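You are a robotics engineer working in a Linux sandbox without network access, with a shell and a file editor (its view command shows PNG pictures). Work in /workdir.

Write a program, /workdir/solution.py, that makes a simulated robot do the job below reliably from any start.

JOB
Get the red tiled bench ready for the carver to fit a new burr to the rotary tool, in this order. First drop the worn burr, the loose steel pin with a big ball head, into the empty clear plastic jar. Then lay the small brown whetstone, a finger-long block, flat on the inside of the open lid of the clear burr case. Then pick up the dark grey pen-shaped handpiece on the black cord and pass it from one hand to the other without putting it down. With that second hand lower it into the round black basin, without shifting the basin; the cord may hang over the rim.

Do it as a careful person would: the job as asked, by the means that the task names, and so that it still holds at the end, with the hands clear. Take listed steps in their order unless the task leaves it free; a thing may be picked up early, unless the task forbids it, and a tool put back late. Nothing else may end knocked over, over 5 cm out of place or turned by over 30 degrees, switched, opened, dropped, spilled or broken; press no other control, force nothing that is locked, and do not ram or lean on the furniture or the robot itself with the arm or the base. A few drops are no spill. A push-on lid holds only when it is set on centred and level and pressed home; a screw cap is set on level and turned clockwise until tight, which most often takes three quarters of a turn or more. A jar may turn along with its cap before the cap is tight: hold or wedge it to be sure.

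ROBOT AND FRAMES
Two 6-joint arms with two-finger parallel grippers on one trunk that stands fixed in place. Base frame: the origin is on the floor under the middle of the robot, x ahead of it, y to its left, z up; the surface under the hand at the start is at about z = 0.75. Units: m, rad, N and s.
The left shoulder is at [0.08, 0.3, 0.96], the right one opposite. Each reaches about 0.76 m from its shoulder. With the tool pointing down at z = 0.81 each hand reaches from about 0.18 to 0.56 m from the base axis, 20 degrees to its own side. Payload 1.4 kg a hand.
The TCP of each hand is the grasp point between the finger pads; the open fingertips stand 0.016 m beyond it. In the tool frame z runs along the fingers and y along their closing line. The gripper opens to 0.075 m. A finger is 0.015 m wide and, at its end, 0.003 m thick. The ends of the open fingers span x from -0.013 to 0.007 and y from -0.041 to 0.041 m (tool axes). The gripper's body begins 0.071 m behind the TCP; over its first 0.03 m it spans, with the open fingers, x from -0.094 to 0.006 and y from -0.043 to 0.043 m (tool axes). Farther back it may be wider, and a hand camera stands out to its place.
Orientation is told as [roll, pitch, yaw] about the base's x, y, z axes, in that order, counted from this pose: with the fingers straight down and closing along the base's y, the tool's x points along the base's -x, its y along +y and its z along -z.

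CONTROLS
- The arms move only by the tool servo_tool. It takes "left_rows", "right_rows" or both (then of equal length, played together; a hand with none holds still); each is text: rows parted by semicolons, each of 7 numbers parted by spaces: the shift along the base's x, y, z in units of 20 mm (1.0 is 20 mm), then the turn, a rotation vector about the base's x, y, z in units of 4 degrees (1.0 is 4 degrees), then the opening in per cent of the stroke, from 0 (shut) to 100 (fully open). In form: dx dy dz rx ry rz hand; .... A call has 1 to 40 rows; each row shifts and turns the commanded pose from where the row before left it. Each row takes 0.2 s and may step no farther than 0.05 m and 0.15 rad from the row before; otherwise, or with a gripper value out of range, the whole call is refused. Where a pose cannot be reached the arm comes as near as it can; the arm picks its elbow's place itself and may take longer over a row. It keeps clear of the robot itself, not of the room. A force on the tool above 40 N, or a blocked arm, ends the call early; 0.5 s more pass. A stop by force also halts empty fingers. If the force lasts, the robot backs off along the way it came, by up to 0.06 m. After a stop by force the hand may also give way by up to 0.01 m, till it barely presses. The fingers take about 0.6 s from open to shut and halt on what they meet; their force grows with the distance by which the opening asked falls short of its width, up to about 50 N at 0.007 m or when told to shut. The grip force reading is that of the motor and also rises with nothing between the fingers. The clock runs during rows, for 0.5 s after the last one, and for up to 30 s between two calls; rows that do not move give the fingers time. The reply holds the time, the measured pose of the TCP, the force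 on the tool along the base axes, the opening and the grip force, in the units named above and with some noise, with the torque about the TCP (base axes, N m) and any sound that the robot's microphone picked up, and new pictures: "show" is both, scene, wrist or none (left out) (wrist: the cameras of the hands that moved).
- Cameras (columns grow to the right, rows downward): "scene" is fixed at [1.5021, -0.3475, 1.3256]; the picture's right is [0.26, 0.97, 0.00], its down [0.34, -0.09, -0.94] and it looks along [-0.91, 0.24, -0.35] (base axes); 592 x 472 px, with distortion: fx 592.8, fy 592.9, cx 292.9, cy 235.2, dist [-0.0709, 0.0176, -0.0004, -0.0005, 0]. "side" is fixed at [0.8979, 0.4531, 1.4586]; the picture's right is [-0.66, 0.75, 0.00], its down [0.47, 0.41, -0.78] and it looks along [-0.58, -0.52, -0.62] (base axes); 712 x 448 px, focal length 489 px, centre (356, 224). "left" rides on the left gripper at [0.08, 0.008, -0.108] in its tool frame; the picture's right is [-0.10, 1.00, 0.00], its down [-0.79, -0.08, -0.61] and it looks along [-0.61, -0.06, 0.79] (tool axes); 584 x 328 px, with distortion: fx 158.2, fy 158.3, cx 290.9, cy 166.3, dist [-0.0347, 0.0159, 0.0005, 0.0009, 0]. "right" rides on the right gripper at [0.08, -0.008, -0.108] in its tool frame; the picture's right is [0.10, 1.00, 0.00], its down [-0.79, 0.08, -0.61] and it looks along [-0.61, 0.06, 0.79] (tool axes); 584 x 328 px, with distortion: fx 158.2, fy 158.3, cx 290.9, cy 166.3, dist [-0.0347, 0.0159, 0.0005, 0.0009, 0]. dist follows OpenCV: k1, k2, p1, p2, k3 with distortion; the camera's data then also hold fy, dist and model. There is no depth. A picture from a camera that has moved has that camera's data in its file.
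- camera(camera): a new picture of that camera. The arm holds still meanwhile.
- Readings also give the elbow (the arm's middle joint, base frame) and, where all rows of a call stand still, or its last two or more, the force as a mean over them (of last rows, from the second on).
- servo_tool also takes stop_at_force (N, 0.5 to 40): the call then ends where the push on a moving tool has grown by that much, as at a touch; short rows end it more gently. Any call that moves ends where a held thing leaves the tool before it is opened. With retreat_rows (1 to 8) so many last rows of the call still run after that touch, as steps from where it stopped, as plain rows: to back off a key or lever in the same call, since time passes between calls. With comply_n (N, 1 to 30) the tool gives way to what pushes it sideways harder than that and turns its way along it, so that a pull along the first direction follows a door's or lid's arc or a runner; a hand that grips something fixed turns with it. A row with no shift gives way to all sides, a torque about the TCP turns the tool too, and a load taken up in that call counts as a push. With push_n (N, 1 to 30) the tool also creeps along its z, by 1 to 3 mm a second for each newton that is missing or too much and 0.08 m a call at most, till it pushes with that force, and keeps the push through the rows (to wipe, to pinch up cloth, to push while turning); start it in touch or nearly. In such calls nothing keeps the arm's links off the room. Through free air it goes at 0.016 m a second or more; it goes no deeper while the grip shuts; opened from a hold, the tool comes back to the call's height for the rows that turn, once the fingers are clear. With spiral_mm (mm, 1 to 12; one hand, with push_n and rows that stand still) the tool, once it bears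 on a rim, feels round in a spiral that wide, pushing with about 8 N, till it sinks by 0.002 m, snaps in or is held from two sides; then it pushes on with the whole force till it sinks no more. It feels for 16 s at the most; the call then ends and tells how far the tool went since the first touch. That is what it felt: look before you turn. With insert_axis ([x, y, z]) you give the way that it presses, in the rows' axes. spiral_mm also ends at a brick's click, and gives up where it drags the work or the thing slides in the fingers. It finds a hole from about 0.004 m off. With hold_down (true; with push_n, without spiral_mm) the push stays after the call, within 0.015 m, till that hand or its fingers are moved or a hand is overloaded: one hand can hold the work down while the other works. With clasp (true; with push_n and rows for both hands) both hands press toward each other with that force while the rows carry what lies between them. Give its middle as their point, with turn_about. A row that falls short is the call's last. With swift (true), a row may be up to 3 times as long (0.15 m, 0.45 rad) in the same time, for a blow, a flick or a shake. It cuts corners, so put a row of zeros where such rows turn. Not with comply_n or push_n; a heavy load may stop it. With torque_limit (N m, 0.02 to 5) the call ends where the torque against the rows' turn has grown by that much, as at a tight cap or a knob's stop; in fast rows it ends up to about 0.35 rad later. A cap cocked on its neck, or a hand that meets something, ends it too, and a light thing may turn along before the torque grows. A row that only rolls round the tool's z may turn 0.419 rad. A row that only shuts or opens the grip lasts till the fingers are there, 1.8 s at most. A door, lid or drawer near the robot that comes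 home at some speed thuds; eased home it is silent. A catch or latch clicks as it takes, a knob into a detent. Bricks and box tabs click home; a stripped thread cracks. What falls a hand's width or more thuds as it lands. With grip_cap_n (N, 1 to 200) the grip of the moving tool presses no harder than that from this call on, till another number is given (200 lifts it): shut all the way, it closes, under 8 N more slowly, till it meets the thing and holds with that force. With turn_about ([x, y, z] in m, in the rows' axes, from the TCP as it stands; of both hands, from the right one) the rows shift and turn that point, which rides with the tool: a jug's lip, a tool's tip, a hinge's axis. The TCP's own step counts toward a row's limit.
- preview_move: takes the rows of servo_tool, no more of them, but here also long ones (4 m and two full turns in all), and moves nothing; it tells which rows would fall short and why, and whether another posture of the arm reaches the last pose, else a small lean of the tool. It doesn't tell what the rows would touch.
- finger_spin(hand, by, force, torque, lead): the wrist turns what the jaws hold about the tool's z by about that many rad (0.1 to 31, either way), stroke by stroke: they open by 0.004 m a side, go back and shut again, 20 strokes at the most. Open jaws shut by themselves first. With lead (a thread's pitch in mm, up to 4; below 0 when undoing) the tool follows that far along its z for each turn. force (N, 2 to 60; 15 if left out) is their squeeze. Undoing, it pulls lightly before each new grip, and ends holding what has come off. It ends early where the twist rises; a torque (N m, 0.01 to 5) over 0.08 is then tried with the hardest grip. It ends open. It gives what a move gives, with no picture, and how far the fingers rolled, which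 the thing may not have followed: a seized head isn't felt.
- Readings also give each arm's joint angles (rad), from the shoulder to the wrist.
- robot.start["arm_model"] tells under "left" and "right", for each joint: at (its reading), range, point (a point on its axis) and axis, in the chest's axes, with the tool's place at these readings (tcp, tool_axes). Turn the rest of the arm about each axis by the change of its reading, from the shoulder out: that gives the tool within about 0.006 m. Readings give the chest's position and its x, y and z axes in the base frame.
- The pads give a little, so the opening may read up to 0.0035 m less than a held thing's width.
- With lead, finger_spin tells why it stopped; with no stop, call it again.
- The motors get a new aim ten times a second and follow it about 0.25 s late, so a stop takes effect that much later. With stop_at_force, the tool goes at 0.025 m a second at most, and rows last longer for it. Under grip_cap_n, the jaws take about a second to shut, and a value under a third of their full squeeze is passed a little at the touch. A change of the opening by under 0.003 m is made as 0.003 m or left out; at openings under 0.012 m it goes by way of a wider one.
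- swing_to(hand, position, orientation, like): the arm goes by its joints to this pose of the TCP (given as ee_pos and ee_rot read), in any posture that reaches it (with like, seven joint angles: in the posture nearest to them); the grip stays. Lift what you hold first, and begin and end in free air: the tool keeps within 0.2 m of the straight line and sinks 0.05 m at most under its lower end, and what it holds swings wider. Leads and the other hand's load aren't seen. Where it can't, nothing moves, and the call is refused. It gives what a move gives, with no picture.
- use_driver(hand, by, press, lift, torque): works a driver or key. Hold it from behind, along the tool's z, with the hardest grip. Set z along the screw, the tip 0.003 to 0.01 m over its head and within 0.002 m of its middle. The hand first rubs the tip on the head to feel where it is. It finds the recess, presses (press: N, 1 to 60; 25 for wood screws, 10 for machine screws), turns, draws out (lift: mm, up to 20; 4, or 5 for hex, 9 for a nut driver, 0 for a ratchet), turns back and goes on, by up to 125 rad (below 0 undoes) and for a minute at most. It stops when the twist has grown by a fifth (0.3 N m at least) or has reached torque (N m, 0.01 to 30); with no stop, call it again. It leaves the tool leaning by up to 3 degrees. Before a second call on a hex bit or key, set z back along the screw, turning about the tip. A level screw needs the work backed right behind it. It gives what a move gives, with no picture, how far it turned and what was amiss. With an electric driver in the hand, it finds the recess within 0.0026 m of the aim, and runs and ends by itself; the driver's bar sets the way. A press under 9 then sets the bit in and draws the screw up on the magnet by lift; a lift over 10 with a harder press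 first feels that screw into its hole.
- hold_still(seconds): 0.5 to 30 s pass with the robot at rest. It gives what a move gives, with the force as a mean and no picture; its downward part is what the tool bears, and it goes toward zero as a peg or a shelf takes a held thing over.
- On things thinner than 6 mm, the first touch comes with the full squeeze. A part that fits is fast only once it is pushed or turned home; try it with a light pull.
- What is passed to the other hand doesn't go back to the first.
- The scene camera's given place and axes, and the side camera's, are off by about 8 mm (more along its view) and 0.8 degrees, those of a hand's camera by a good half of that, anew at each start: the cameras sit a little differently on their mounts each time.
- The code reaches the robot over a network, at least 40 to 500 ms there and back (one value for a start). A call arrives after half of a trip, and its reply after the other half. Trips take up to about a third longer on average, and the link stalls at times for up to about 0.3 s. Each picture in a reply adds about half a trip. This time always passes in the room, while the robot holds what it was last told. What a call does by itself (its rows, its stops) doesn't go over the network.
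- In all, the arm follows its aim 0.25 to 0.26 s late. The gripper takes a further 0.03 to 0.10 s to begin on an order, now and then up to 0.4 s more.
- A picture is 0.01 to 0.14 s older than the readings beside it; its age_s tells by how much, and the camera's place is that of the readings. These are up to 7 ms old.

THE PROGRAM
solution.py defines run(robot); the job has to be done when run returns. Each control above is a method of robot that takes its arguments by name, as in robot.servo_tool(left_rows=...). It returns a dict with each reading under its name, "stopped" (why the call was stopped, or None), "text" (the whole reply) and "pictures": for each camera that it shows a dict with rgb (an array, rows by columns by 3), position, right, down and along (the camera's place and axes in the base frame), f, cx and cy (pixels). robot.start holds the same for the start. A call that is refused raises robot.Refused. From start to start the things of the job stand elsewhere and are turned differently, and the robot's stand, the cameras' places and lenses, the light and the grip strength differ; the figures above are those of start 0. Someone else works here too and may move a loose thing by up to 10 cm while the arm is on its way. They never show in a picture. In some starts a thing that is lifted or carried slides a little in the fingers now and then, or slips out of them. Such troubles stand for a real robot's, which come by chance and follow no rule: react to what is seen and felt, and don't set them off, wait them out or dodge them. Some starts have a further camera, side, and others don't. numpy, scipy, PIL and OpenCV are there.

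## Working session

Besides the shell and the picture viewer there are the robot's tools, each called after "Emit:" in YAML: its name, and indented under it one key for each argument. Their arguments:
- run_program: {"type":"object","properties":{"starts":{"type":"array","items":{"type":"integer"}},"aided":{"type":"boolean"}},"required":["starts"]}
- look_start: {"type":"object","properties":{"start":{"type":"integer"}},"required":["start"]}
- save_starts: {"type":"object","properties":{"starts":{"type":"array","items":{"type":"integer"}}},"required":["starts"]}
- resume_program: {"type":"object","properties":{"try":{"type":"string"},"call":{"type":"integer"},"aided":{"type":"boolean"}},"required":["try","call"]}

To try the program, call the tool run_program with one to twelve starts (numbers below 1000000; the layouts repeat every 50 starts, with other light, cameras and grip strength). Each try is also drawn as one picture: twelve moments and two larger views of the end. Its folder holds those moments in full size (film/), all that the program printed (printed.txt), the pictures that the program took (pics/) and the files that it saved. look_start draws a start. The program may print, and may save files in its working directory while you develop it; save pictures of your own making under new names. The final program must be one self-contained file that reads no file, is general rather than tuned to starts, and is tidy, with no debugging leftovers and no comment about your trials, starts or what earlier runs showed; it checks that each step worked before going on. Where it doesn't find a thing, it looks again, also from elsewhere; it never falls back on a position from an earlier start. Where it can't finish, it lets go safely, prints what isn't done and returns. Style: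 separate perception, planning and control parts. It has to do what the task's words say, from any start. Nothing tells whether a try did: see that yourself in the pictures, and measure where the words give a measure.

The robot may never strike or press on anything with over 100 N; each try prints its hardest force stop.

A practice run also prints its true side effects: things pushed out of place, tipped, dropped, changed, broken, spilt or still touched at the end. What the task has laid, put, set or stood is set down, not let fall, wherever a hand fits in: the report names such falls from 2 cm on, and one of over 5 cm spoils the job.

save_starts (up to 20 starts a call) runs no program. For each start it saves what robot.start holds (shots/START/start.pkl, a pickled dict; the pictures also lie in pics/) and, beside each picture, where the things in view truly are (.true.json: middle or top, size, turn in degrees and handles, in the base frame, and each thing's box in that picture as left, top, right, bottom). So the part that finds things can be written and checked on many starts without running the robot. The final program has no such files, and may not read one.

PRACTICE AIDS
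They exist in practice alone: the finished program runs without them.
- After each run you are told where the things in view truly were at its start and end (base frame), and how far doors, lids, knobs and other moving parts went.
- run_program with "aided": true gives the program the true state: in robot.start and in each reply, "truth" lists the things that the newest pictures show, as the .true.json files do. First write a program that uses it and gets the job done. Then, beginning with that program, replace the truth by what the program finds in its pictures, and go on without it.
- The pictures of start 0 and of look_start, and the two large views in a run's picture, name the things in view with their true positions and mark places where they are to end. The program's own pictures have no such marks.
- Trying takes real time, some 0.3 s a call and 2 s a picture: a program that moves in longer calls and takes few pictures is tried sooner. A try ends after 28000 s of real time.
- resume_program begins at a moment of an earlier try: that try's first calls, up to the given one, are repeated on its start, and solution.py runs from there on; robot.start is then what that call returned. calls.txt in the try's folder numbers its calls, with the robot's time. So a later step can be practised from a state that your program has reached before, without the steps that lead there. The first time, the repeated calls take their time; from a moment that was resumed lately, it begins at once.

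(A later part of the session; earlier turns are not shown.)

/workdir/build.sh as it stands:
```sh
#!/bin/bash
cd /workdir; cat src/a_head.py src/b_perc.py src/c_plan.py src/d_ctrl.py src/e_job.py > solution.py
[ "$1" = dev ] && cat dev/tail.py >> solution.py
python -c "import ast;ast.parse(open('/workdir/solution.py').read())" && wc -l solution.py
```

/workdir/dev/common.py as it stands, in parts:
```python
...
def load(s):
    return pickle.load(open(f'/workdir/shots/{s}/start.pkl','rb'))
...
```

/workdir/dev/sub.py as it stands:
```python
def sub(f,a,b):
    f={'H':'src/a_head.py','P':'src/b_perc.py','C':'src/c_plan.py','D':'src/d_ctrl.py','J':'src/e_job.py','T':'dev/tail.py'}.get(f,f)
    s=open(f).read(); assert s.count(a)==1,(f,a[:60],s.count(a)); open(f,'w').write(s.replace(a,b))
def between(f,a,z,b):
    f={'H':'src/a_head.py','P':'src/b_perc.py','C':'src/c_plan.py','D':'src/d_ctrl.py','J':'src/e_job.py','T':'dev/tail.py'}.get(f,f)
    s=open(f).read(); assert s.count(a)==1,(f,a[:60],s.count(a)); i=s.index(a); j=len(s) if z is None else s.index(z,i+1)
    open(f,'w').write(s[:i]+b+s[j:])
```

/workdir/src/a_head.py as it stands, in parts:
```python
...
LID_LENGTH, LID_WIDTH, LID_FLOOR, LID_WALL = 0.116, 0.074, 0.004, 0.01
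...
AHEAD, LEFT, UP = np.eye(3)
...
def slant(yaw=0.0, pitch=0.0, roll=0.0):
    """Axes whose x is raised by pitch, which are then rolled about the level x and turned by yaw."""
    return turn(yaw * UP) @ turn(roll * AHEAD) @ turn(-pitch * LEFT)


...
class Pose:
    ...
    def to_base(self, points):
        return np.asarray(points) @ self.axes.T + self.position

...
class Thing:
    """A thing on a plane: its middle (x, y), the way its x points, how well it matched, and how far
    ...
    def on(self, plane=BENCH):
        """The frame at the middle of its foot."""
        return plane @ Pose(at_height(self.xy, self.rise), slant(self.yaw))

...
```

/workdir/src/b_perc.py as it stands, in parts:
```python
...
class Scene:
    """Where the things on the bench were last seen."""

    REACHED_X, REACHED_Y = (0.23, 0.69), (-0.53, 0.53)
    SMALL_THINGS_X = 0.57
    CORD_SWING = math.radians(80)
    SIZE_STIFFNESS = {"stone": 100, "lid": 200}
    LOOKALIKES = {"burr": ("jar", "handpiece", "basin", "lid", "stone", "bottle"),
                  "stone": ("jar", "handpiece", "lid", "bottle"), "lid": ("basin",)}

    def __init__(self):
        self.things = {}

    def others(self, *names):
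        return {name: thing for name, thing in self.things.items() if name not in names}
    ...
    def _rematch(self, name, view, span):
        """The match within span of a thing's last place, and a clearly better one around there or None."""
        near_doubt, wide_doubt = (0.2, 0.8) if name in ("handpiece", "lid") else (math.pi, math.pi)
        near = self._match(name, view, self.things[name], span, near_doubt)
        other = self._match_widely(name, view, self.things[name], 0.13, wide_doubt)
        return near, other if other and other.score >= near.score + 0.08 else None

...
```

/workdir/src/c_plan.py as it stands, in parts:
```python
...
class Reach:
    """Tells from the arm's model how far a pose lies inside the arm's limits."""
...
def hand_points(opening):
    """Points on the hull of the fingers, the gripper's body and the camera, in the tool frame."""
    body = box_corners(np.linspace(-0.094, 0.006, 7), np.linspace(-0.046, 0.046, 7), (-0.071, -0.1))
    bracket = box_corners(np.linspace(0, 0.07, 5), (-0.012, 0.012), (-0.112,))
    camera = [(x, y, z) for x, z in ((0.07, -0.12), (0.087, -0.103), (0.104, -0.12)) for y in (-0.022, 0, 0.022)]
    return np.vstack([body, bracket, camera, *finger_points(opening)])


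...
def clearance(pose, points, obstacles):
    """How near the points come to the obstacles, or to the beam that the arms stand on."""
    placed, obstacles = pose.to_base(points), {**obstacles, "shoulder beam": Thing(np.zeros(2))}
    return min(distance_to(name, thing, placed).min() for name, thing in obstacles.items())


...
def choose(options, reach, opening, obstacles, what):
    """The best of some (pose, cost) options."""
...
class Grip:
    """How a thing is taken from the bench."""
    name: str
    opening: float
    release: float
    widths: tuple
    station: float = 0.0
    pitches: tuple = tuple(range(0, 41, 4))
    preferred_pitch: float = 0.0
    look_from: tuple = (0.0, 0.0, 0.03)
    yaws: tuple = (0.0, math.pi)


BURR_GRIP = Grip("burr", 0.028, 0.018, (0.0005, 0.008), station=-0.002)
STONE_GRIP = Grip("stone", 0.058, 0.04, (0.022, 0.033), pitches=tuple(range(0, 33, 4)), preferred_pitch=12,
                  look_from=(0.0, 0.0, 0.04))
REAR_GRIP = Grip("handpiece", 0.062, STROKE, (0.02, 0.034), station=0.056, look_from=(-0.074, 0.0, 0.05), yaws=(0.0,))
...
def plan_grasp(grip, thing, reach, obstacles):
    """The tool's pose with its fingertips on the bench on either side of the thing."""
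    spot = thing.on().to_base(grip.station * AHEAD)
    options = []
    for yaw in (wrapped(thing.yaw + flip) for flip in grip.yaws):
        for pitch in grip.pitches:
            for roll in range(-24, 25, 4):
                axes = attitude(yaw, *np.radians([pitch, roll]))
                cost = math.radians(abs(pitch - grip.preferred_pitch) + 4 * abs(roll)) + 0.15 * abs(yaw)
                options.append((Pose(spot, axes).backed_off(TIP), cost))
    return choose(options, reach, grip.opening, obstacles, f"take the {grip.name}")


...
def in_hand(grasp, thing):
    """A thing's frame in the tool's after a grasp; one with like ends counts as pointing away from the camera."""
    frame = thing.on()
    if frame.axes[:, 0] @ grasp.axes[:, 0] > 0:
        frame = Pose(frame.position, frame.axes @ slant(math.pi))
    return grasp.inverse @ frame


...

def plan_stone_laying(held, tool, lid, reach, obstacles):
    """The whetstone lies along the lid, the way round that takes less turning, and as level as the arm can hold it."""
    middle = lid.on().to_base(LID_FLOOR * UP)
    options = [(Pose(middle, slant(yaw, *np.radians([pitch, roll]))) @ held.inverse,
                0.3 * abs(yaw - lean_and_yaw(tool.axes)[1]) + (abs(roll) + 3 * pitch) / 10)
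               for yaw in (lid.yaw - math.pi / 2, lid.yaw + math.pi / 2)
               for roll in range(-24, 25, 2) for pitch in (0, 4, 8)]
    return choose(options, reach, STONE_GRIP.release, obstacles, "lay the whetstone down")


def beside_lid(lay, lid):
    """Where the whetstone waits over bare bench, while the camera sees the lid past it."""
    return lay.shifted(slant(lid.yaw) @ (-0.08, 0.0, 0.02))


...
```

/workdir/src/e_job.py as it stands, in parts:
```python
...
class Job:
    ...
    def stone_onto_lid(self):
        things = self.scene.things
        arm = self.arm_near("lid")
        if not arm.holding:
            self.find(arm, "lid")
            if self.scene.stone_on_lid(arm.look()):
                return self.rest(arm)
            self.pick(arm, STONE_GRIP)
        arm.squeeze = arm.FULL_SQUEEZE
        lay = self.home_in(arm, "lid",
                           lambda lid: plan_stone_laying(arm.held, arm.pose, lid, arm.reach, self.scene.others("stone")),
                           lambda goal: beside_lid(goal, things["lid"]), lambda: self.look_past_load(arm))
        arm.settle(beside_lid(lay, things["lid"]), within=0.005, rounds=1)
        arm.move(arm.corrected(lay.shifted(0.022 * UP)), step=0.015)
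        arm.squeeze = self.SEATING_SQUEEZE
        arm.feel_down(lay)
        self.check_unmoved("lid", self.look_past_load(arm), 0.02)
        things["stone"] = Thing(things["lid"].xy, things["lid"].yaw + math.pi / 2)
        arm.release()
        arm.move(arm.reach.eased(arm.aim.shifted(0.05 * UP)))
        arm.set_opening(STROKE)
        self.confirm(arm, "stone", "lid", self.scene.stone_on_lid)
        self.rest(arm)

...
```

View /workdir/dev/g1.png

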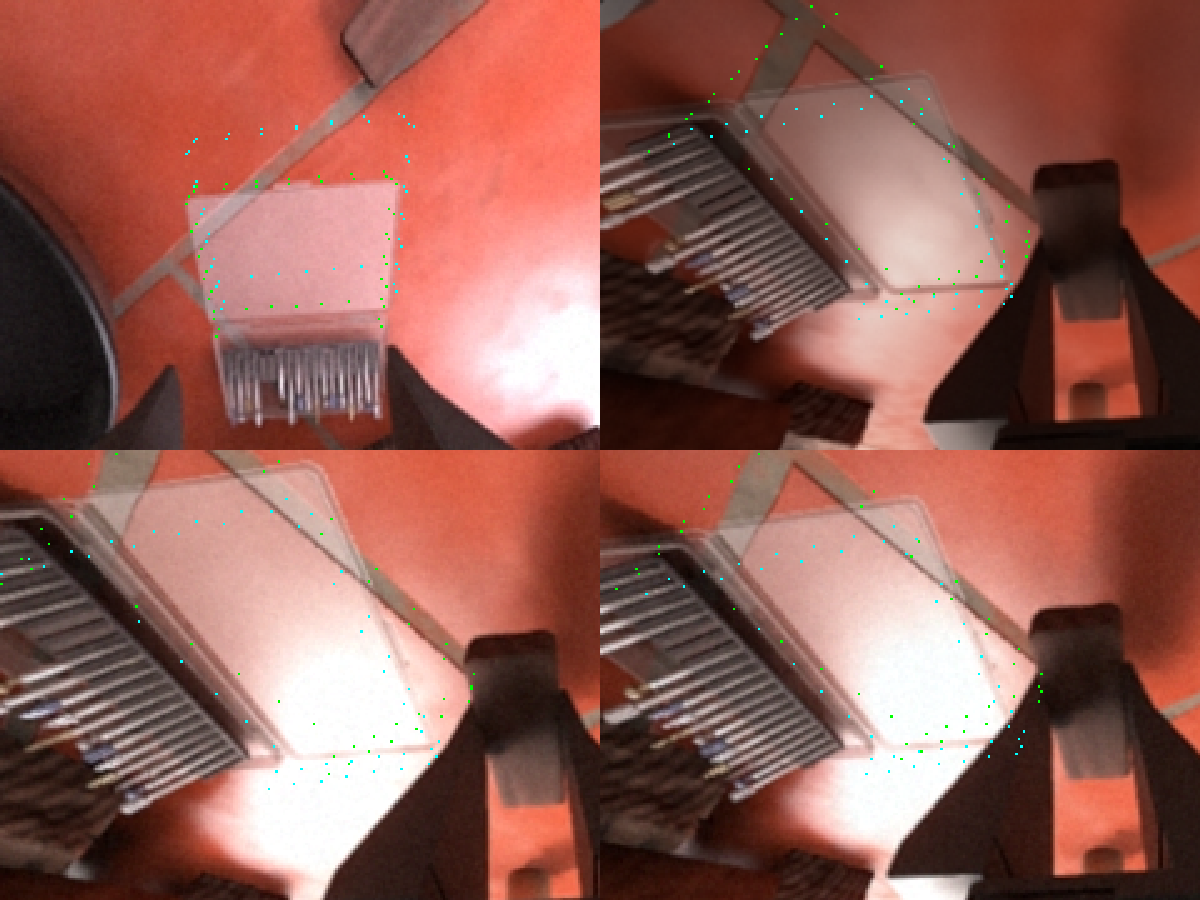

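```bash
cd /workdir && python - <<'EOF'
import sys; sys.path.insert(0,'dev')
from sub import *
between('C','def plan_stone_laying(','def beside_lid','''def plan_stone_laying(held, lid, reach, obstacles):
    """The whetstone lies along the lid, as level as the arm can hold it; the camera keeps away from the basin if it can."""
    middle = lid.on().to_base(LID_FLOOR * UP)
    options = [(Pose(middle, slant(lid.yaw + way * math.pi / 2, *np.radians([pitch, roll]))) @ held.inverse,
                way + (abs(roll) + 3 * pitch) / 10)
               for way in (-1, 1) for roll in range(-24, 25, 2) for pitch in (0, 4, 8)]
    return choose(options, reach, STONE_GRIP.release, obstacles, "lay the whetstone down")


''')
sub('J','plan_stone_laying(arm.held, arm.pose, lid,','plan_stone_laying(arm.held, lid,')
sub('C','''    preferred_pitch: float = 0.0
''','''    preferred_pitch: float = 0.0
    preferred_yaw: float = 0.0
''')
sub('C','''preferred_pitch=12,
                  look_from''','''preferred_pitch=12,
                  preferred_yaw=-0.4, look_from''')
sub('C','''                cost = math.radians(abs(pitch - grip.preferred_pitch) + 4 * abs(roll)) + 0.15 * abs(yaw)
''','''                cost = math.radians(abs(pitch - grip.preferred_pitch) + 4 * abs(roll)) + 0.15 * abs(yaw - grip.preferred_yaw)
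''')
sub('P','''        near_doubt, wide_doubt = (0.2, 0.8) if name in ("handpiece", "lid") else (math.pi, math.pi)
''','''        near_doubt, wide_doubt = self.YAW_DOUBTS.get(name, (math.pi, math.pi))
''')
sub('P','''    SIZE_STIFFNESS = {''','''    YAW_DOUBTS = {"handpiece": (0.2, 0.8), "lid": (0.07, 0.8)}
    SIZE_STIFFNESS = {''')
EOF
./build.sh dev; cat dev/t_plan.py; cd dev; python t_lid2.py 012 013; python t_plan.py 2>&1 | tail -30
```

```text
1452 solution.py
import sys,types,math,time; sys.path.insert(0,'/workdir/dev')
from common import *
M=types.ModuleType('M'); sys.modules['M']=M
exec(''.join(open(f'/workdir/src/{n}.py').read() for n in('a_head','b_perc','c_plan')),M.__dict__)
st=load(0); R=M.Reach(st['arm_model']['left'],st['chest position'])
def eul(p): return np.degrees(Rot.from_matrix(p.axes@M.DOWN).as_euler('xyz')).round()
for dx in(-.05,):
  for dy in(0,.1):
    T=lambda x,y:M.Thing(np.array([x+dx,y+dy]))
    obs={'basin':T(.52,.02),'lid':T(.513,.23),'bottle':T(.45,.45)}
    for x,yaw in((0.25,0),(0.266,0),(0.266,30),(0.266,-30),(0.25,60),(0.245,85),(0.28,0),(0.3,0),(0.32,0)):
        s=M.Thing(np.array([x,0.2+dy]),math.radians(yaw))
        try:
            g=M.plan_grasp(M.STONE_GRIP,s,R,obs); held=M.in_hand(g,s)
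            lay=M.plan_stone_laying(held,g,obs['lid'],R,obs)
            print(dx,dy,x,yaw,eul(g),round(M.clearance(g,M.hand_points(.058),obs),3),'lay',eul(lay),round(M.clearance(lay,M.hand_points(.04),obs),3))
        except M.Setback as e: print(dx,dy,x,yaw,e)
surv 78 none 14 min [  0.66 -15.   -14.    -8.  ] med [ 0.885 -6.    -1.    -1.   ] max [ 0.98 20.   15.    4.  ] t 0.15
vant 40 none 0 min [  0.72 -11.    -7.    -6.  ] med [ 0.94 -2.   -2.    0.  ] max [ 0.99 28.    6.    4.  ] t 0.13
   ('013_start24', 92, (np.float64(0.78), np.float64(28.0), np.float64(-3.0), 2))
   ('013_start24', 94, (np.float64(0.72), np.float64(26.0), np.float64(-3.0), -1))
   ('013_start28', 72, (np.float64(0.96), np.float64(24.0), np.float64(-7.0), -2))
near 33 none 0 min [  0.56  -8.   -11.    -7.  ] med [0.75 0.   1.   1.  ] max [ 0.98 11.   11.    7.  ] t 0.13
Traceback (most recent call last):
  File "/workdir/dev/t_plan.py", line 15, in <module>
    lay=M.plan_stone_laying(held,g,obs['lid'],R,obs)
TypeError: plan_stone_laying() takes 4 positional arguments but 5 were given
```

```bash
cd /workdir/dev && cat > t_plan2.py <<'EOF'
import sys,types,math,time; sys.path.insert(0,'/workdir/dev')
from common import *
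M=types.ModuleType('M'); sys.modules['M']=M
exec(''.join(open(f'/workdir/src/{n}.py').read() for n in('a_head','b_perc','c_plan')),M.__dict__)
st=load(0); R=M.Reach(st['arm_model']['left'],st['chest position'])
def eul(p): return np.degrees(Rot.from_matrix(p.axes@M.DOWN).as_euler('xyz')).round()
for dx in(-.05,0,.05,.07):
  for dy in(0,.05,.1):
    T=lambda x,y:M.Thing(np.array([x+dx,y+dy]))
    obs={'basin':T(.52,.02),'lid':T(.513,.23),'bottle':T(.45,.45)}
    out=''
    for x,yaw in((0.27,70),(0.38,0)):
        s=M.Thing(np.array([x,0.2+dy]),math.radians(yaw))
        try:
            g=M.plan_grasp(M.STONE_GRIP,s,R,obs); held=M.in_hand(g,s)
            lay=M.plan_stone_laying(held,obs['lid'],R,obs)
            tilt=np.degrees(np.arcsin((lay@held).axes[2,:2])).round()
            out+=f" | {eul(g)} lay {eul(lay)} tilt {tilt} {M.clearance(lay,M.hand_points(.04),obs):.3f}"
        except M.Setback as e: out+=str(e)
    print(dx,dy,out)
EOF
python t_plan2.py
```

```text
-0.05 0  | [  0. -12.  70.] lay [ -0. -12. -90.] tilt [0. 0.] 0.020 | [  0. -24.   0.] lay [ -0. -24. -90.] tilt [-0.  0.] 0.018
-0.05 0.05  | [  0. -12.  70.] lay [ -0. -12. -90.] tilt [0. 0.] 0.020 | [  0. -24.   0.] lay [ -0. -24. -90.] tilt [-0.  0.] 0.018
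-0.05 0.1  | [  0. -12.  70.] lay [ -0. -12. -90.] tilt [0. 0.] 0.020 | [  0. -24.   0.] lay [ -0. -24. -90.] tilt [-0.  0.] 0.018
0 0  | [  0. -12.  70.] lay [ -0. -12. -90.] tilt [0. 0.] 0.020 | [  0. -12.   0.] lay [  0. -12. -90.] tilt [0. 0.] 0.020
0 0.05  | [  0. -12.  70.] lay [ -0. -12. -90.] tilt [0. 0.] 0.020 | [  0. -12.   0.] lay [  0. -12. -90.] tilt [0. 0.] 0.020
0 0.1  | [  0. -12.  70.] lay [ -0. -12. -90.] tilt [0. 0.] 0.020 | [  0. -12.   0.] lay [  0. -12. -90.] tilt [0. 0.] 0.020
0.05 0  | [  0. -12.  70.] lay [  2. -12. -90.] tilt [-0.  2.] 0.022 | [  0. -12.   0.] lay [  2. -12. -90.] tilt [0. 2.] 0.022
0.05 0.05  | [  0. -12.  70.] lay [ -0. -12. -90.] tilt [0. 0.] 0.020 | [  0. -12.   0.] lay [  0. -12. -90.] tilt [0. 0.] 0.020
0.05 0.1  | [  0. -12.  70.] lay [ -0. -12. -90.] tilt [0. 0.] 0.020 | [  0. -12.   0.] lay [  0. -12. -90.] tilt [0. 0.] 0.020
0.07 0  | [  0. -12.  70.] lay [  4. -12. -91.] tilt [-0.  4.] 0.024 | [  0. -12.   0.] lay [  4. -12. -91.] tilt [-0.  4.] 0.024
0.07 0.05  | [  0. -12.  70.] lay [  4. -12. -91.] tilt [-0.  4.] 0.024 | [  0. -12.   0.] lay [  4. -12. -91.] tilt [-0.  4.] 0.024
0.07 0.1  | [  0. -12.  70.] lay [  4. -12. -91.] tilt [-0.  4.] 0.024 | [  0. -12.   0.] lay [  4. -12. -91.] tilt [-0.  4.] 0.024
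```

Emit:
run_program:
  starts: [30,26,32,20,7,15,22,35]
  aided: true

```text
start 30: the program ran to its end; ended at 241 s after 156 calls; force stops 0; side effects: none; picture: runs/015_start30/film.png
truly, at the start (base frame, m): round burr middle [0.406, -0.12, 0.753], turned -90.0 degrees; plastic jar top [0.5, -0.3, 0.753], turned -90.0 degrees; small whetstone middle [0.338, 0.179, 0.757], turned 139.0 degrees; burr case lid top [0.513, 0.28, 0.754], turned -90.0 degrees; rotary handpiece middle [0.54, -0.16, 0.763], turned -90.0 degrees; black rubber basin top [0.52, 0.07, 0.754], turned -90.0 degrees; plastic jar middle [0.5, -0.3, 0.797], turned -90.0 degrees; collet ring middle [0.541, -0.16, 0.763], turned to 0.0 degrees (shut 0.0, open 60.0); handpiece rest middle [0.66, -0.4, 0.765], turned -90.0 degrees; handpiece cord middle [0.696, -0.237, 0.757]; black rubber basin middle [0.52, 0.07, 0.786], turned -90.0 degrees; burr case lid middle [0.513, 0.28, 0.753], turned to 180.0 degrees (shut 0.0, open 180.0); pale stick offcut middle [0.786, -0.158, 0.756], turned -68.0 degrees; power switch middle [0.837, -0.366, 0.842], turned to -14.0 degrees (shut -14.0, open 14.0); large whetstone middle [0.68, -0.63, 0.764], turned -10.0 degrees
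truly, at the end (base frame, m): plastic jar top [0.5, -0.3, 0.753], turned -90.0 degrees; small whetstone middle [0.513, 0.279, 0.761], turned 88.0 degrees; burr case lid top [0.515, 0.28, 0.754], turned -90.0 degrees; rotary handpiece middle [0.525, 0.071, 0.785], turned 26.0 degrees; black rubber basin top [0.52, 0.07, 0.754], turned -90.0 degrees; plastic jar middle [0.5, -0.3, 0.797], turned -90.0 degrees; burr case lid middle [0.515, 0.28, 0.753], turned to 180.0 degrees (shut 0.0, open 180.0); glue bottle middle [0.45, 0.5, 0.799], turned -90.0 degrees; burr rack middle [0.582, 0.28, 0.762], turned to 38.5 degrees (shut 0.0, open 75.0); needle burr middle [0.594, 0.318, 0.771], turned -90.0 degrees; needle burr middle [0.596, 0.289, 0.772], turned -90.0 degrees; flame burr middle [0.593, 0.306, 0.77], turned -90.0 degrees; ball burr middle [0.591, 0.294, 0.769], turned -90.0 degrees; flame burr middle [0.592, 0.277, 0.77], turned -90.0 degrees; cone burr middle [0.592, 0.283, 0.77], turned -90.0 degrees; drum burr middle [0.592, 0.3, 0.77], turned -90.0 degrees
truly, parts that move: collet ring turns from 0 (shut) to 60 (open) degrees: 0 at the start, 0 to 0 on the way, -0 at the end; burr case lid turns from 0 (shut) to 180 (open) degrees: 180 at the start, 180 to 180 on the way, 180 at the end; power switch turns from -14 (shut) to 14 (open) degrees: -14 at the start, -14 to -14 on the way, -14 at the end; speed dial turns from 0 (shut) to 270 (open) degrees: 0 at the start, 0 to 0 on the way, 0 at the end; burr rack turns from 0 (shut) to 75 (open) degrees: 38.7 at the start, 38.5 to 38.7 on the way, 38.5 at the end; burr case lid turns from 0 (shut) to 180 (open) degrees: 180 at the start, 180 to 180 on the way, 180 at the end; burr case lid turns from 0 (shut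) to 180 (open) degrees: 180 at the start, 180 to 180 on the way, 180 at the end; direction switch slides from 0 (shut) to 16 (open) mm: 0 at the start, 0 to 0 on the way, 0 at the end
Done.

start 26: the program ran to its end; ended at 277 s after 182 calls; force stops 0; side effects: none; picture: runs/015_start26/film.png
truly, at the start (base frame, m): round burr middle [0.406, -0.12, 0.753], turned -90.0 degrees; plastic jar top [0.5, -0.3, 0.753], turned -90.0 degrees; small whetstone middle [0.402, 0.392, 0.757], turned -170.0 degrees; burr case lid top [0.513, 0.28, 0.754], turned -90.0 degrees; rotary handpiece middle [0.54, -0.16, 0.763], turned -90.0 degrees; black rubber basin top [0.52, 0.07, 0.754], turned -90.0 degrees; plastic jar middle [0.5, -0.3, 0.797], turned -90.0 degrees; burr case lid middle [0.513, 0.28, 0.753], turned to 180.0 degrees (shut 0.0, open 180.0); burr rack middle [0.58, 0.28, 0.762], turned to 38.7 degrees (shut 0.0, open 75.0); flame burr middle [0.59, 0.306, 0.77], turned -90.0 degrees; needle burr middle [0.593, 0.289, 0.772], turned -90.0 degrees; ball burr middle [0.589, 0.294, 0.769], turned -90.0 degrees; drum burr middle [0.59, 0.3, 0.77], turned -90.0 degrees; flame burr middle [0.59, 0.277, 0.77], turned -90.0 degrees; cone burr middle [0.593, 0.312, 0.772], turned -90.0 degrees; ball burr middle [0.589, 0.265, 0.769], turned -90.0 degrees
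truly, at the end (base frame, m): round burr middle [0.491, -0.292, 0.757], turned 94.0 degrees; plastic jar top [0.495, -0.302, 0.753], turned -91.0 degrees; small whetstone middle [0.509, 0.277, 0.761], turned 92.0 degrees; burr case lid top [0.513, 0.28, 0.754], turned -90.0 degrees; rotary handpiece middle [0.522, 0.062, 0.784], turned 9.0 degrees; black rubber basin top [0.52, 0.07, 0.754], turned -90.0 degrees; plastic jar middle [0.495, -0.302, 0.797], turned -91.0 degrees; burr case lid middle [0.513, 0.28, 0.753], turned to 180.0 degrees (shut 0.0, open 180.0); glue bottle middle [0.45, 0.5, 0.799], turned -90.0 degrees; burr rack middle [0.58, 0.28, 0.762], turned to 38.6 degrees (shut 0.0, open 75.0); needle burr middle [0.591, 0.318, 0.771], turned -90.0 degrees; flame burr middle [0.59, 0.306, 0.77], turned -90.0 degrees; needle burr middle [0.593, 0.289, 0.772], turned -90.0 degrees; ball burr middle [0.589, 0.294, 0.769], turned -90.0 degrees; drum burr middle [0.59, 0.3, 0.77], turned -90.0 degrees; cone burr middle [0.59, 0.283, 0.77], turned -90.0 degrees
truly, parts that move: burr case lid turns from 0 (shut) to 180 (open) degrees: 180 at the start, 180 to 180 on the way, 180 at the end; burr rack turns from 0 (shut) to 75 (open) degrees: 38.7 at the start, 38.6 to 38.7 on the way, 38.6 at the end; collet ring turns from 0 (shut) to 60 (open) degrees: 0 at the start, 0 to 0 on the way, -0 at the end; burr case lid turns from 0 (shut) to 180 (open) degrees: 180 at the start, 180 to 180 on the way, 180 at the end; power switch turns from -14 (shut) to 14 (open) degrees: -14 at the start, -14 to -14 on the way, -14 at the end; direction switch slides from 0 (shut) to 16 (open) mm: 0 at the start, 0 to 0 on the way, 0 at the end
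Setback in passing the handpiece and lowering it into the basin: the second hand can't make out the handpiece.
Done.

start 32: the program ran to its end; ended at 285 s after 183 calls; force stops 0; side effects: none; picture: runs/015_start32/film.png
truly, at the start (base frame, m): round burr middle [0.456, -0.12, 0.753], turned -90.0 degrees; plastic jar top [0.55, -0.3, 0.753], turned -90.0 degrees; small whetstone middle [0.411, 0.153, 0.757], turned -59.0 degrees; burr case lid top [0.563, 0.28, 0.754], turned -90.0 degrees; rotary handpiece middle [0.59, -0.16, 0.763], turned -90.0 degrees; black rubber basin top [0.57, 0.07, 0.754], turned -90.0 degrees; plastic jar middle [0.55, -0.3, 0.797], turned -90.0 degrees; burr case lid middle [0.563, 0.28, 0.753], turned to 180.0 degrees (shut 0.0, open 180.0); glue bottle middle [0.5, 0.5, 0.799], turned -90.0 degrees; burr rack middle [0.63, 0.28, 0.762], turned to 38.7 degrees (shut 0.0, open 75.0); collet ring middle [0.591, -0.16, 0.763], turned to 0.0 degrees (shut 0.0, open 60.0); drum burr middle [0.643, 0.271, 0.772], turned -90.0 degrees; drum burr middle [0.639, 0.242, 0.769], turned -90.0 degrees; burr case middle [0.64, 0.28, 0.756], turned -90.0 degrees; ball burr middle [0.642, 0.237, 0.771], turned -90.0 degrees; black rubber basin middle [0.57, 0.07, 0.786], turned -90.0 degrees
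truly, at the end (base frame, m): round burr middle [0.551, -0.303, 0.757], turned -90.0 degrees; plastic jar top [0.55, -0.3, 0.753], turned -90.0 degrees; small whetstone middle [0.562, 0.273, 0.761], turned -88.0 degrees; burr case lid top [0.563, 0.28, 0.754], turned -90.0 degrees; rotary handpiece middle [0.568, 0.071, 0.784], turned 20.0 degrees; black rubber basin top [0.57, 0.07, 0.754], turned -90.0 degrees; plastic jar middle [0.55, -0.3, 0.797], turned -90.0 degrees; burr case lid middle [0.563, 0.28, 0.753], turned to 180.0 degrees (shut 0.0, open 180.0); glue bottle middle [0.5, 0.5, 0.799], turned -90.0 degrees; burr rack middle [0.63, 0.28, 0.762], turned to 38.7 degrees (shut 0.0, open 75.0); needle burr middle [0.641, 0.318, 0.771], turned -90.0 degrees; needle burr middle [0.643, 0.289, 0.772], turned -90.0 degrees; flame burr middle [0.64, 0.306, 0.77], turned -90.0 degrees; ball burr middle [0.639, 0.294, 0.769], turned -90.0 degrees; flame burr middle [0.64, 0.277, 0.77], turned -90.0 degrees; cone burr middle [0.64, 0.283, 0.77], turned -90.0 degrees
truly, parts that move: burr case lid turns from 0 (shut) to 180 (open) degrees: 180 at the start, 180 to 180 on the way, 180 at the end; burr rack turns from 0 (shut) to 75 (open) degrees: 38.7 at the start, 38.7 to 38.7 on the way, 38.7 at the end; collet ring turns from 0 (shut) to 60 (open) degrees: 0 at the start, 0 to 0 on the way, -0 at the end; power switch turns from -14 (shut) to 14 (open) degrees: -14 at the start, -14 to -14 on the way, -14 at the end; direction switch slides from 0 (shut) to 16 (open) mm: 0 at the start, 0 to 0 on the way, 0 at the end; burr case lid turns from 0 (shut) to 180 (open) degrees: 180 at the start, 180 to 180 on the way, 180 at the end
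Setback in passing the handpiece and lowering it into the basin: the handpiece isn't in the right hand.
Done.

start 20: the program ran to its end; ended at 232 s after 161 calls; force stops 0; side effects: none; picture: runs/015_start20/film.png
truly, at the start (base frame, m): round burr middle [0.406, -0.12, 0.753], turned -90.0 degrees; plastic jar top [0.5, -0.3, 0.753], turned -90.0 degrees; small whetstone middle [0.375, 0.321, 0.757], turned 171.0 degrees; burr case lid top [0.513, 0.28, 0.754], turned -90.0 degrees; rotary handpiece middle [0.54, -0.16, 0.763], turned -90.0 degrees; black rubber basin top [0.52, 0.07, 0.754], turned -90.0 degrees; plastic jar middle [0.5, -0.3, 0.797], turned -90.0 degrees; burr case lid middle [0.513, 0.28, 0.753], turned to 180.0 degrees (shut 0.0, open 180.0); burr rack middle [0.58, 0.28, 0.762], turned to 38.7 degrees (shut 0.0, open 75.0); drum burr middle [0.59, 0.3, 0.77], turned -90.0 degrees; cone burr middle [0.593, 0.312, 0.772], turned -90.0 degrees; ball burr middle [0.591, 0.324, 0.771], turned -90.0 degrees; drum burr middle [0.593, 0.329, 0.772], turned -90.0 degrees; drum burr middle [0.593, 0.271, 0.772], turned -90.0 degrees; flame burr middle [0.593, 0.248, 0.772], turned -90.0 degrees; glue bottle middle [0.45, 0.5, 0.799], turned -90.0 degrees
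truly, at the end (base frame, m): round burr middle [0.499, -0.3, 0.757], turned -95.0 degrees; plastic jar top [0.5, -0.3, 0.753], turned -90.0 degrees; small whetstone middle [0.512, 0.284, 0.761], turned 89.0 degrees; burr case lid top [0.515, 0.28, 0.754], turned -90.0 degrees; rotary handpiece middle [0.536, 0.072, 0.787], turned -103.0 degrees; black rubber basin top [0.521, 0.071, 0.754], turned -91.0 degrees; plastic jar middle [0.5, -0.3, 0.797], turned -90.0 degrees; burr case lid middle [0.515, 0.28, 0.753], turned to 180.0 degrees (shut 0.0, open 180.0); glue bottle middle [0.45, 0.5, 0.799], turned -90.0 degrees; burr rack middle [0.582, 0.28, 0.762], turned to 38.7 degrees (shut 0.0, open 75.0); needle burr middle [0.593, 0.318, 0.771], turned -90.0 degrees; needle burr middle [0.595, 0.289, 0.772], turned -90.0 degrees; flame burr middle [0.592, 0.306, 0.77], turned -90.0 degrees; ball burr middle [0.591, 0.294, 0.769], turned -90.0 degrees; drum burr middle [0.592, 0.3, 0.77], turned -90.0 degrees; flame burr middle [0.592, 0.277, 0.77], turned -90.0 degrees
truly, parts that move: burr case lid turns from 0 (shut) to 180 (open) degrees: 180 at the start, 180 to 180 on the way, 180 at the end; burr rack turns from 0 (shut) to 75 (open) degrees: 38.7 at the start, 38.7 to 38.7 on the way, 38.7 at the end; collet ring turns from 0 (shut) to 60 (open) degrees: 0 at the start, 0 to 0 on the way, 0 at the end; burr case lid turns from 0 (shut) to 180 (open) degrees: 180 at the start, 180 to 180 on the way, 180 at the end; burr case lid turns from 0 (shut) to 180 (open) degrees: 180 at the start, 180 to 180 on the way, 180 at the end; power switch turns from -14 (shut) to 14 (open) degrees: -14 at the start, -14 to -14 on the way, -14 at the end; direction switch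 slides from 0 (shut) to 16 (open) mm: 0 at the start, 0 to 0 on the way, 0 at the end
Done.

start 7: the program ran to its end; ended at 297 s after 160 calls; force stops 0; side effects: none; picture: runs/015_start7/film.png
truly, at the start (base frame, m): round burr middle [0.456, -0.12, 0.753], turned -90.0 degrees; plastic jar top [0.55, -0.3, 0.753], turned -90.0 degrees; small whetstone middle [0.485, 0.372, 0.757], turned 88.0 degrees; burr case lid top [0.563, 0.28, 0.754], turned -90.0 degrees; rotary handpiece middle [0.59, -0.16, 0.763], turned -90.0 degrees; black rubber basin top [0.57, 0.07, 0.754], turned -90.0 degrees; plastic jar middle [0.55, -0.3, 0.797], turned -90.0 degrees; collet ring middle [0.591, -0.16, 0.763], turned to 0.0 degrees (shut 0.0, open 60.0); handpiece rest middle [0.71, -0.4, 0.765], turned -90.0 degrees; handpiece cord middle [0.746, -0.237, 0.757]; black rubber basin middle [0.57, 0.07, 0.786], turned -90.0 degrees
truly, at the end (base frame, m): round burr middle [0.545, -0.3, 0.757], turned -84.0 degrees; plastic jar top [0.55, -0.3, 0.753], turned -90.0 degrees; small whetstone middle [0.56, 0.266, 0.761], turned 89.0 degrees; burr case lid top [0.562, 0.28, 0.754], turned -90.0 degrees; rotary handpiece middle [0.57, 0.08, 0.785], turned -35.0 degrees; black rubber basin top [0.57, 0.07, 0.754], turned -90.0 degrees; plastic jar middle [0.55, -0.3, 0.797], turned -90.0 degrees; burr case lid middle [0.561, 0.28, 0.753], turned to 180.0 degrees (shut 0.0, open 180.0); glue bottle middle [0.5, 0.5, 0.799], turned -90.0 degrees; burr rack middle [0.628, 0.28, 0.762], turned to 38.6 degrees (shut 0.0, open 75.0); needle burr middle [0.64, 0.318, 0.771], turned -90.0 degrees; needle burr middle [0.642, 0.289, 0.772],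 turned -90.0 degrees; flame burr middle [0.639, 0.306, 0.77], turned -90.0 degrees; ball burr middle [0.638, 0.294, 0.769], turned -90.0 degrees; flame burr middle [0.639, 0.277, 0.77], turned -90.0 degrees; cone burr middle [0.639, 0.283, 0.77], turned -90.0 degrees
truly, parts that move: collet ring turns from 0 (shut) to 60 (open) degrees: 0 at the start, 0 to 0 on the way, 0 at the end; burr case lid turns from 0 (shut) to 180 (open) degrees: 180 at the start, 180 to 180 on the way, 180 at the end; burr rack turns from 0 (shut) to 75 (open) degrees: 38.7 at the start, 38.6 to 38.7 on the way, 38.6 at the end; power switch turns from -14 (shut) to 14 (open) degrees: -14 at the start, -14 to -14 on the way, -14 at the end; burr case lid turns from 0 (shut) to 180 (open) degrees: 180 at the start, 180 to 180 on the way, 180 at the end; burr case lid turns from 0 (shut) to 180 (open) degrees: 180 at the start, 180 to 180 on the way, 180 at the end
Done.

start 15: the program ran to its end; ended at 287 s after 158 calls; force stops 0; side effects: none; picture: runs/015_start15/film.png
truly, at the start (base frame, m): round burr middle [0.406, -0.12, 0.753], turned -90.0 degrees; plastic jar top [0.5, -0.3, 0.753], turned -90.0 degrees; small whetstone middle [0.408, 0.358, 0.757], turned 106.0 degrees; burr case lid top [0.513, 0.28, 0.754], turned -90.0 degrees; rotary handpiece middle [0.54, -0.16, 0.763], turned -90.0 degrees; black rubber basin top [0.52, 0.07, 0.754], turned -90.0 degrees; plastic jar middle [0.5, -0.3, 0.797], turned -90.0 degrees; collet ring middle [0.541, -0.16, 0.763], turned to 0.0 degrees (shut 0.0, open 60.0); handpiece rest middle [0.66, -0.4, 0.765], turned -90.0 degrees; handpiece cord middle [0.696, -0.237, 0.757]; black rubber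 basin middle [0.52, 0.07, 0.786], turned -90.0 degrees; burr case lid middle [0.513, 0.28, 0.753], turned to 180.0 degrees (shut 0.0, open 180.0); pale stick offcut middle [0.786, -0.158, 0.756], turned -68.0 degrees
truly, at the end (base frame, m): round burr middle [0.495, -0.303, 0.757], turned -97.0 degrees; plastic jar top [0.5, -0.3, 0.753], turned -90.0 degrees; small whetstone middle [0.509, 0.276, 0.761], turned 92.0 degrees; burr case lid top [0.512, 0.28, 0.754], turned -90.0 degrees; rotary handpiece middle [0.521, 0.074, 0.784], turned -7.0 degrees; black rubber basin top [0.52, 0.07, 0.754], turned -90.0 degrees; plastic jar middle [0.5, -0.3, 0.797], turned -90.0 degrees; burr case lid middle [0.511, 0.28, 0.753], turned to 180.0 degrees (shut 0.0, open 180.0); glue bottle middle [0.45, 0.5, 0.799], turned -90.0 degrees; burr rack middle [0.578, 0.28, 0.762], turned to 38.6 degrees (shut 0.0, open 75.0); needle burr middle [0.59, 0.318, 0.771], turned -90.0 degrees; flame burr middle [0.589, 0.306, 0.77], turned -90.0 degrees; needle burr middle [0.592, 0.289, 0.772], turned -90.0 degrees; ball burr middle [0.588, 0.295, 0.769], turned -90.0 degrees; drum burr middle [0.588, 0.3, 0.77], turned -90.0 degrees; cone burr middle [0.589, 0.283, 0.77], turned -90.0 degrees
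truly, parts that move: collet ring turns from 0 (shut) to 60 (open) degrees: 0 at the start, 0 to 0 on the way, 0 at the end; burr case lid turns from 0 (shut) to 180 (open) degrees: 180 at the start, 180 to 180 on the way, 180 at the end; speed dial turns from 0 (shut) to 270 (open) degrees: 0 at the start, 0 to 0 on the way, 0 at the end; power switch turns from -14 (shut) to 14 (open) degrees: -14 at the start, -14 to -14 on the way, -14 at the end; burr rack turns from 0 (shut) to 75 (open) degrees: 38.7 at the start, 38.6 to 38.7 on the way, 38.6 at the end; burr case lid turns from 0 (shut) to 180 (open) degrees: 180 at the start, 180 to 180 on the way, 180 at the end; burr case lid turns from 0 (shut) to 180 (open) degrees: 180 at the start, 180 to 180 on the way, 180 at the end; direction switch slides from 0 (shut) to 16 (open) mm: 0 at the start, 0 to 0 on the way, 0 at the end
Done.

start 22: the program ran to its end; ended at 230 s after 157 calls; force stops 0; side effects: none; picture: runs/015_start22/film.png
truly, at the start (base frame, m): round burr middle [0.406, -0.07, 0.753], turned -90.0 degrees; plastic jar top [0.5, -0.25, 0.753], turned -90.0 degrees; small whetstone middle [0.334, 0.342, 0.757], turned -103.0 degrees; burr case lid top [0.513, 0.33, 0.754], turned -90.0 degrees; rotary handpiece middle [0.54, -0.11, 0.763], turned -90.0 degrees; black rubber basin top [0.52, 0.12, 0.754], turned -90.0 degrees; plastic jar middle [0.5, -0.25, 0.797], turned -90.0 degrees; collet ring middle [0.541, -0.11, 0.763], turned to 0.0 degrees (shut 0.0, open 60.0); handpiece rest middle [0.66, -0.35, 0.765], turned -90.0 degrees; handpiece cord middle [0.696, -0.187, 0.757]; black rubber basin middle [0.52, 0.12, 0.786], turned -90.0 degrees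; large whetstone middle [0.68, -0.58, 0.764], turned -10.0 degrees; power switch middle [0.837, -0.316, 0.842], turned to -14.0 degrees (shut -14.0, open 14.0); burr case lid middle [0.513, 0.33, 0.753], turned to 180.0 degrees (shut 0.0, open 180.0); direction switch middle [0.836, -0.368, 0.845], slid to 0.0 (shut 0.0, open 0.016)
truly, at the end (base frame, m): round burr middle [0.494, -0.251, 0.757], turned -80.0 degrees; plastic jar top [0.5, -0.25, 0.753], turned -90.0 degrees; small whetstone middle [0.512, 0.333, 0.761], turned -89.0 degrees; burr case lid top [0.513, 0.33, 0.754], turned -90.0 degrees; rotary handpiece middle [0.531, 0.121, 0.785], turned 27.0 degrees; black rubber basin top [0.52, 0.12, 0.754], turned -90.0 degrees; plastic jar middle [0.5, -0.25, 0.797], turned -90.0 degrees; burr case lid middle [0.513, 0.33, 0.753], turned to 180.0 degrees (shut 0.0, open 180.0); burr rack middle [0.58, 0.33, 0.762], turned to 38.7 degrees (shut 0.0, open 75.0); black rubber basin middle [0.52, 0.12, 0.786], turned -90.0 degrees; collet ring middle [0.531, 0.121, 0.785], turned to 0.0 degrees (shut 0.0, open 60.0); drum burr middle [0.589, 0.292, 0.769], turned -90.0 degrees; needle burr middle [0.593, 0.281, 0.772], turned -90.0 degrees; ball burr middle [0.589, 0.316, 0.769], turned -90.0 degrees; flame burr middle [0.59, 0.327, 0.77], turned -90.0 degrees; flame burr middle [0.593, 0.298, 0.772], turned -90.0 degrees
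truly, parts that move: collet ring turns from 0 (shut) to 60 (open) degrees: 0 at the start, 0 to 0 on the way, 0 at the end; power switch turns from -14 (shut) to 14 (open) degrees: -14 at the start, -14 to -14 on the way, -14 at the end; burr case lid turns from 0 (shut) to 180 (open) degrees: 180 at the start, 180 to 180 on the way, 180 at the end; direction switch slides from 0 (shut) to 16 (open) mm: 0 at the start, 0 to 0 on the way, 0 at the end; speed dial turns from 0 (shut) to 270 (open) degrees: 0 at the start, 0 to 0 on the way, 0 at the end; burr rack turns from 0 (shut) to 75 (open) degrees: 38.7 at the start, 38.7 to 38.7 on the way, 38.7 at the end; burr case lid turns from 0 (shut) to 180 (open) degrees: 180 at the start, 180 to 180 on the way, 180 at the end
Done.

start 35: the program ran to its end; ended at 229 s after 148 calls; force stops 0; side effects: none; picture: runs/015_start35/film.png
truly, at the start (base frame, m): round burr middle [0.456, -0.17, 0.753], turned -90.0 degrees; plastic jar top [0.55, -0.35, 0.753], turned -90.0 degrees; small whetstone middle [0.434, 0.192, 0.757], turned -55.0 degrees; burr case lid top [0.563, 0.23, 0.754], turned -90.0 degrees; rotary handpiece middle [0.59, -0.21, 0.763], turned -90.0 degrees; black rubber basin top [0.57, 0.02, 0.754], turned -90.0 degrees; glue bottle middle [0.5, 0.45, 0.799], turned -90.0 degrees; burr case lid middle [0.563, 0.23, 0.753], turned to 180.0 degrees (shut 0.0, open 180.0); burr rack middle [0.63, 0.23, 0.762], turned to 38.7 degrees (shut 0.0, open 75.0); drum burr middle [0.643, 0.279, 0.772], turned -90.0 degrees; ball burr middle [0.639, 0.244, 0.769], turned -90.0 degrees; drum burr middle [0.643, 0.221, 0.772], turned -90.0 degrees; burr case middle [0.64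, 0.23, 0.756], turned -90.0 degrees; drum burr middle [0.639, 0.192, 0.769], turned -90.0 degrees; marking scriber middle [0.43, 0.533, 0.759], turned -90.0 degrees; black rubber basin middle [0.57, 0.02, 0.786], turned -90.0 degrees
truly, at the end (base frame, m): plastic jar top [0.549, -0.35, 0.753], turned -90.0 degrees; small whetstone middle [0.561, 0.232, 0.761], turned -91.0 degrees; burr case lid top [0.561, 0.23, 0.754], turned -90.0 degrees; rotary handpiece middle [0.575, 0.019, 0.785], turned -7.0 degrees; black rubber basin top [0.57, 0.02, 0.754], turned -90.0 degrees; plastic jar middle [0.549, -0.35, 0.797], turned -90.0 degrees; glue bottle middle [0.5, 0.45, 0.799], turned -90.0 degrees; burr case lid middle [0.561, 0.23, 0.753], turned to 180.0 degrees (shut 0.0, open 180.0); marking scriber middle [0.43, 0.533, 0.759], turned -90.0 degrees; needle burr middle [0.639, 0.268, 0.771], turned -90.0 degrees; burr rack middle [0.628, 0.23, 0.762], turned to 38.2 degrees (shut 0.0, open 75.0); ball burr middle [0.639, 0.273, 0.771], turned -90.0 degrees; flame burr middle [0.638, 0.256, 0.77], turned -90.0 degrees; drum burr middle [0.641, 0.279, 0.772], turned -90.0 degrees; drum burr middle [0.638, 0.25, 0.77], turned -90.0 degrees; cone burr middle [0.641, 0.262, 0.772], turned -90.0 degrees
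truly, parts that move: burr case lid turns from 0 (shut) to 180 (open) degrees: 180 at the start, 180 to 180 on the way, 180 at the end; burr rack turns from 0 (shut) to 75 (open) degrees: 38.7 at the start, 38.2 to 38.7 on the way, 38.2 at the end; collet ring turns from 0 (shut) to 60 (open) degrees: 0 at the start, 0 to 0 on the way, 0 at the end; power switch turns from -14 (shut) to 14 (open) degrees: -14 at the start, -14 to -14 on the way, -14 at the end; direction switch slides from 0 (shut) to 16 (open) mm: 0 at the start, 0 to 0 on the way, 0 at the end; burr case lid turns from 0 (shut) to 180 (open) degrees: 180 at the start, 180 to 180 on the way, 180 at the end; burr case lid turns from 0 (shut) to 180 (open) degrees: 180 at the start, 180 to 180 on the way, 180 at the end
Done.
```

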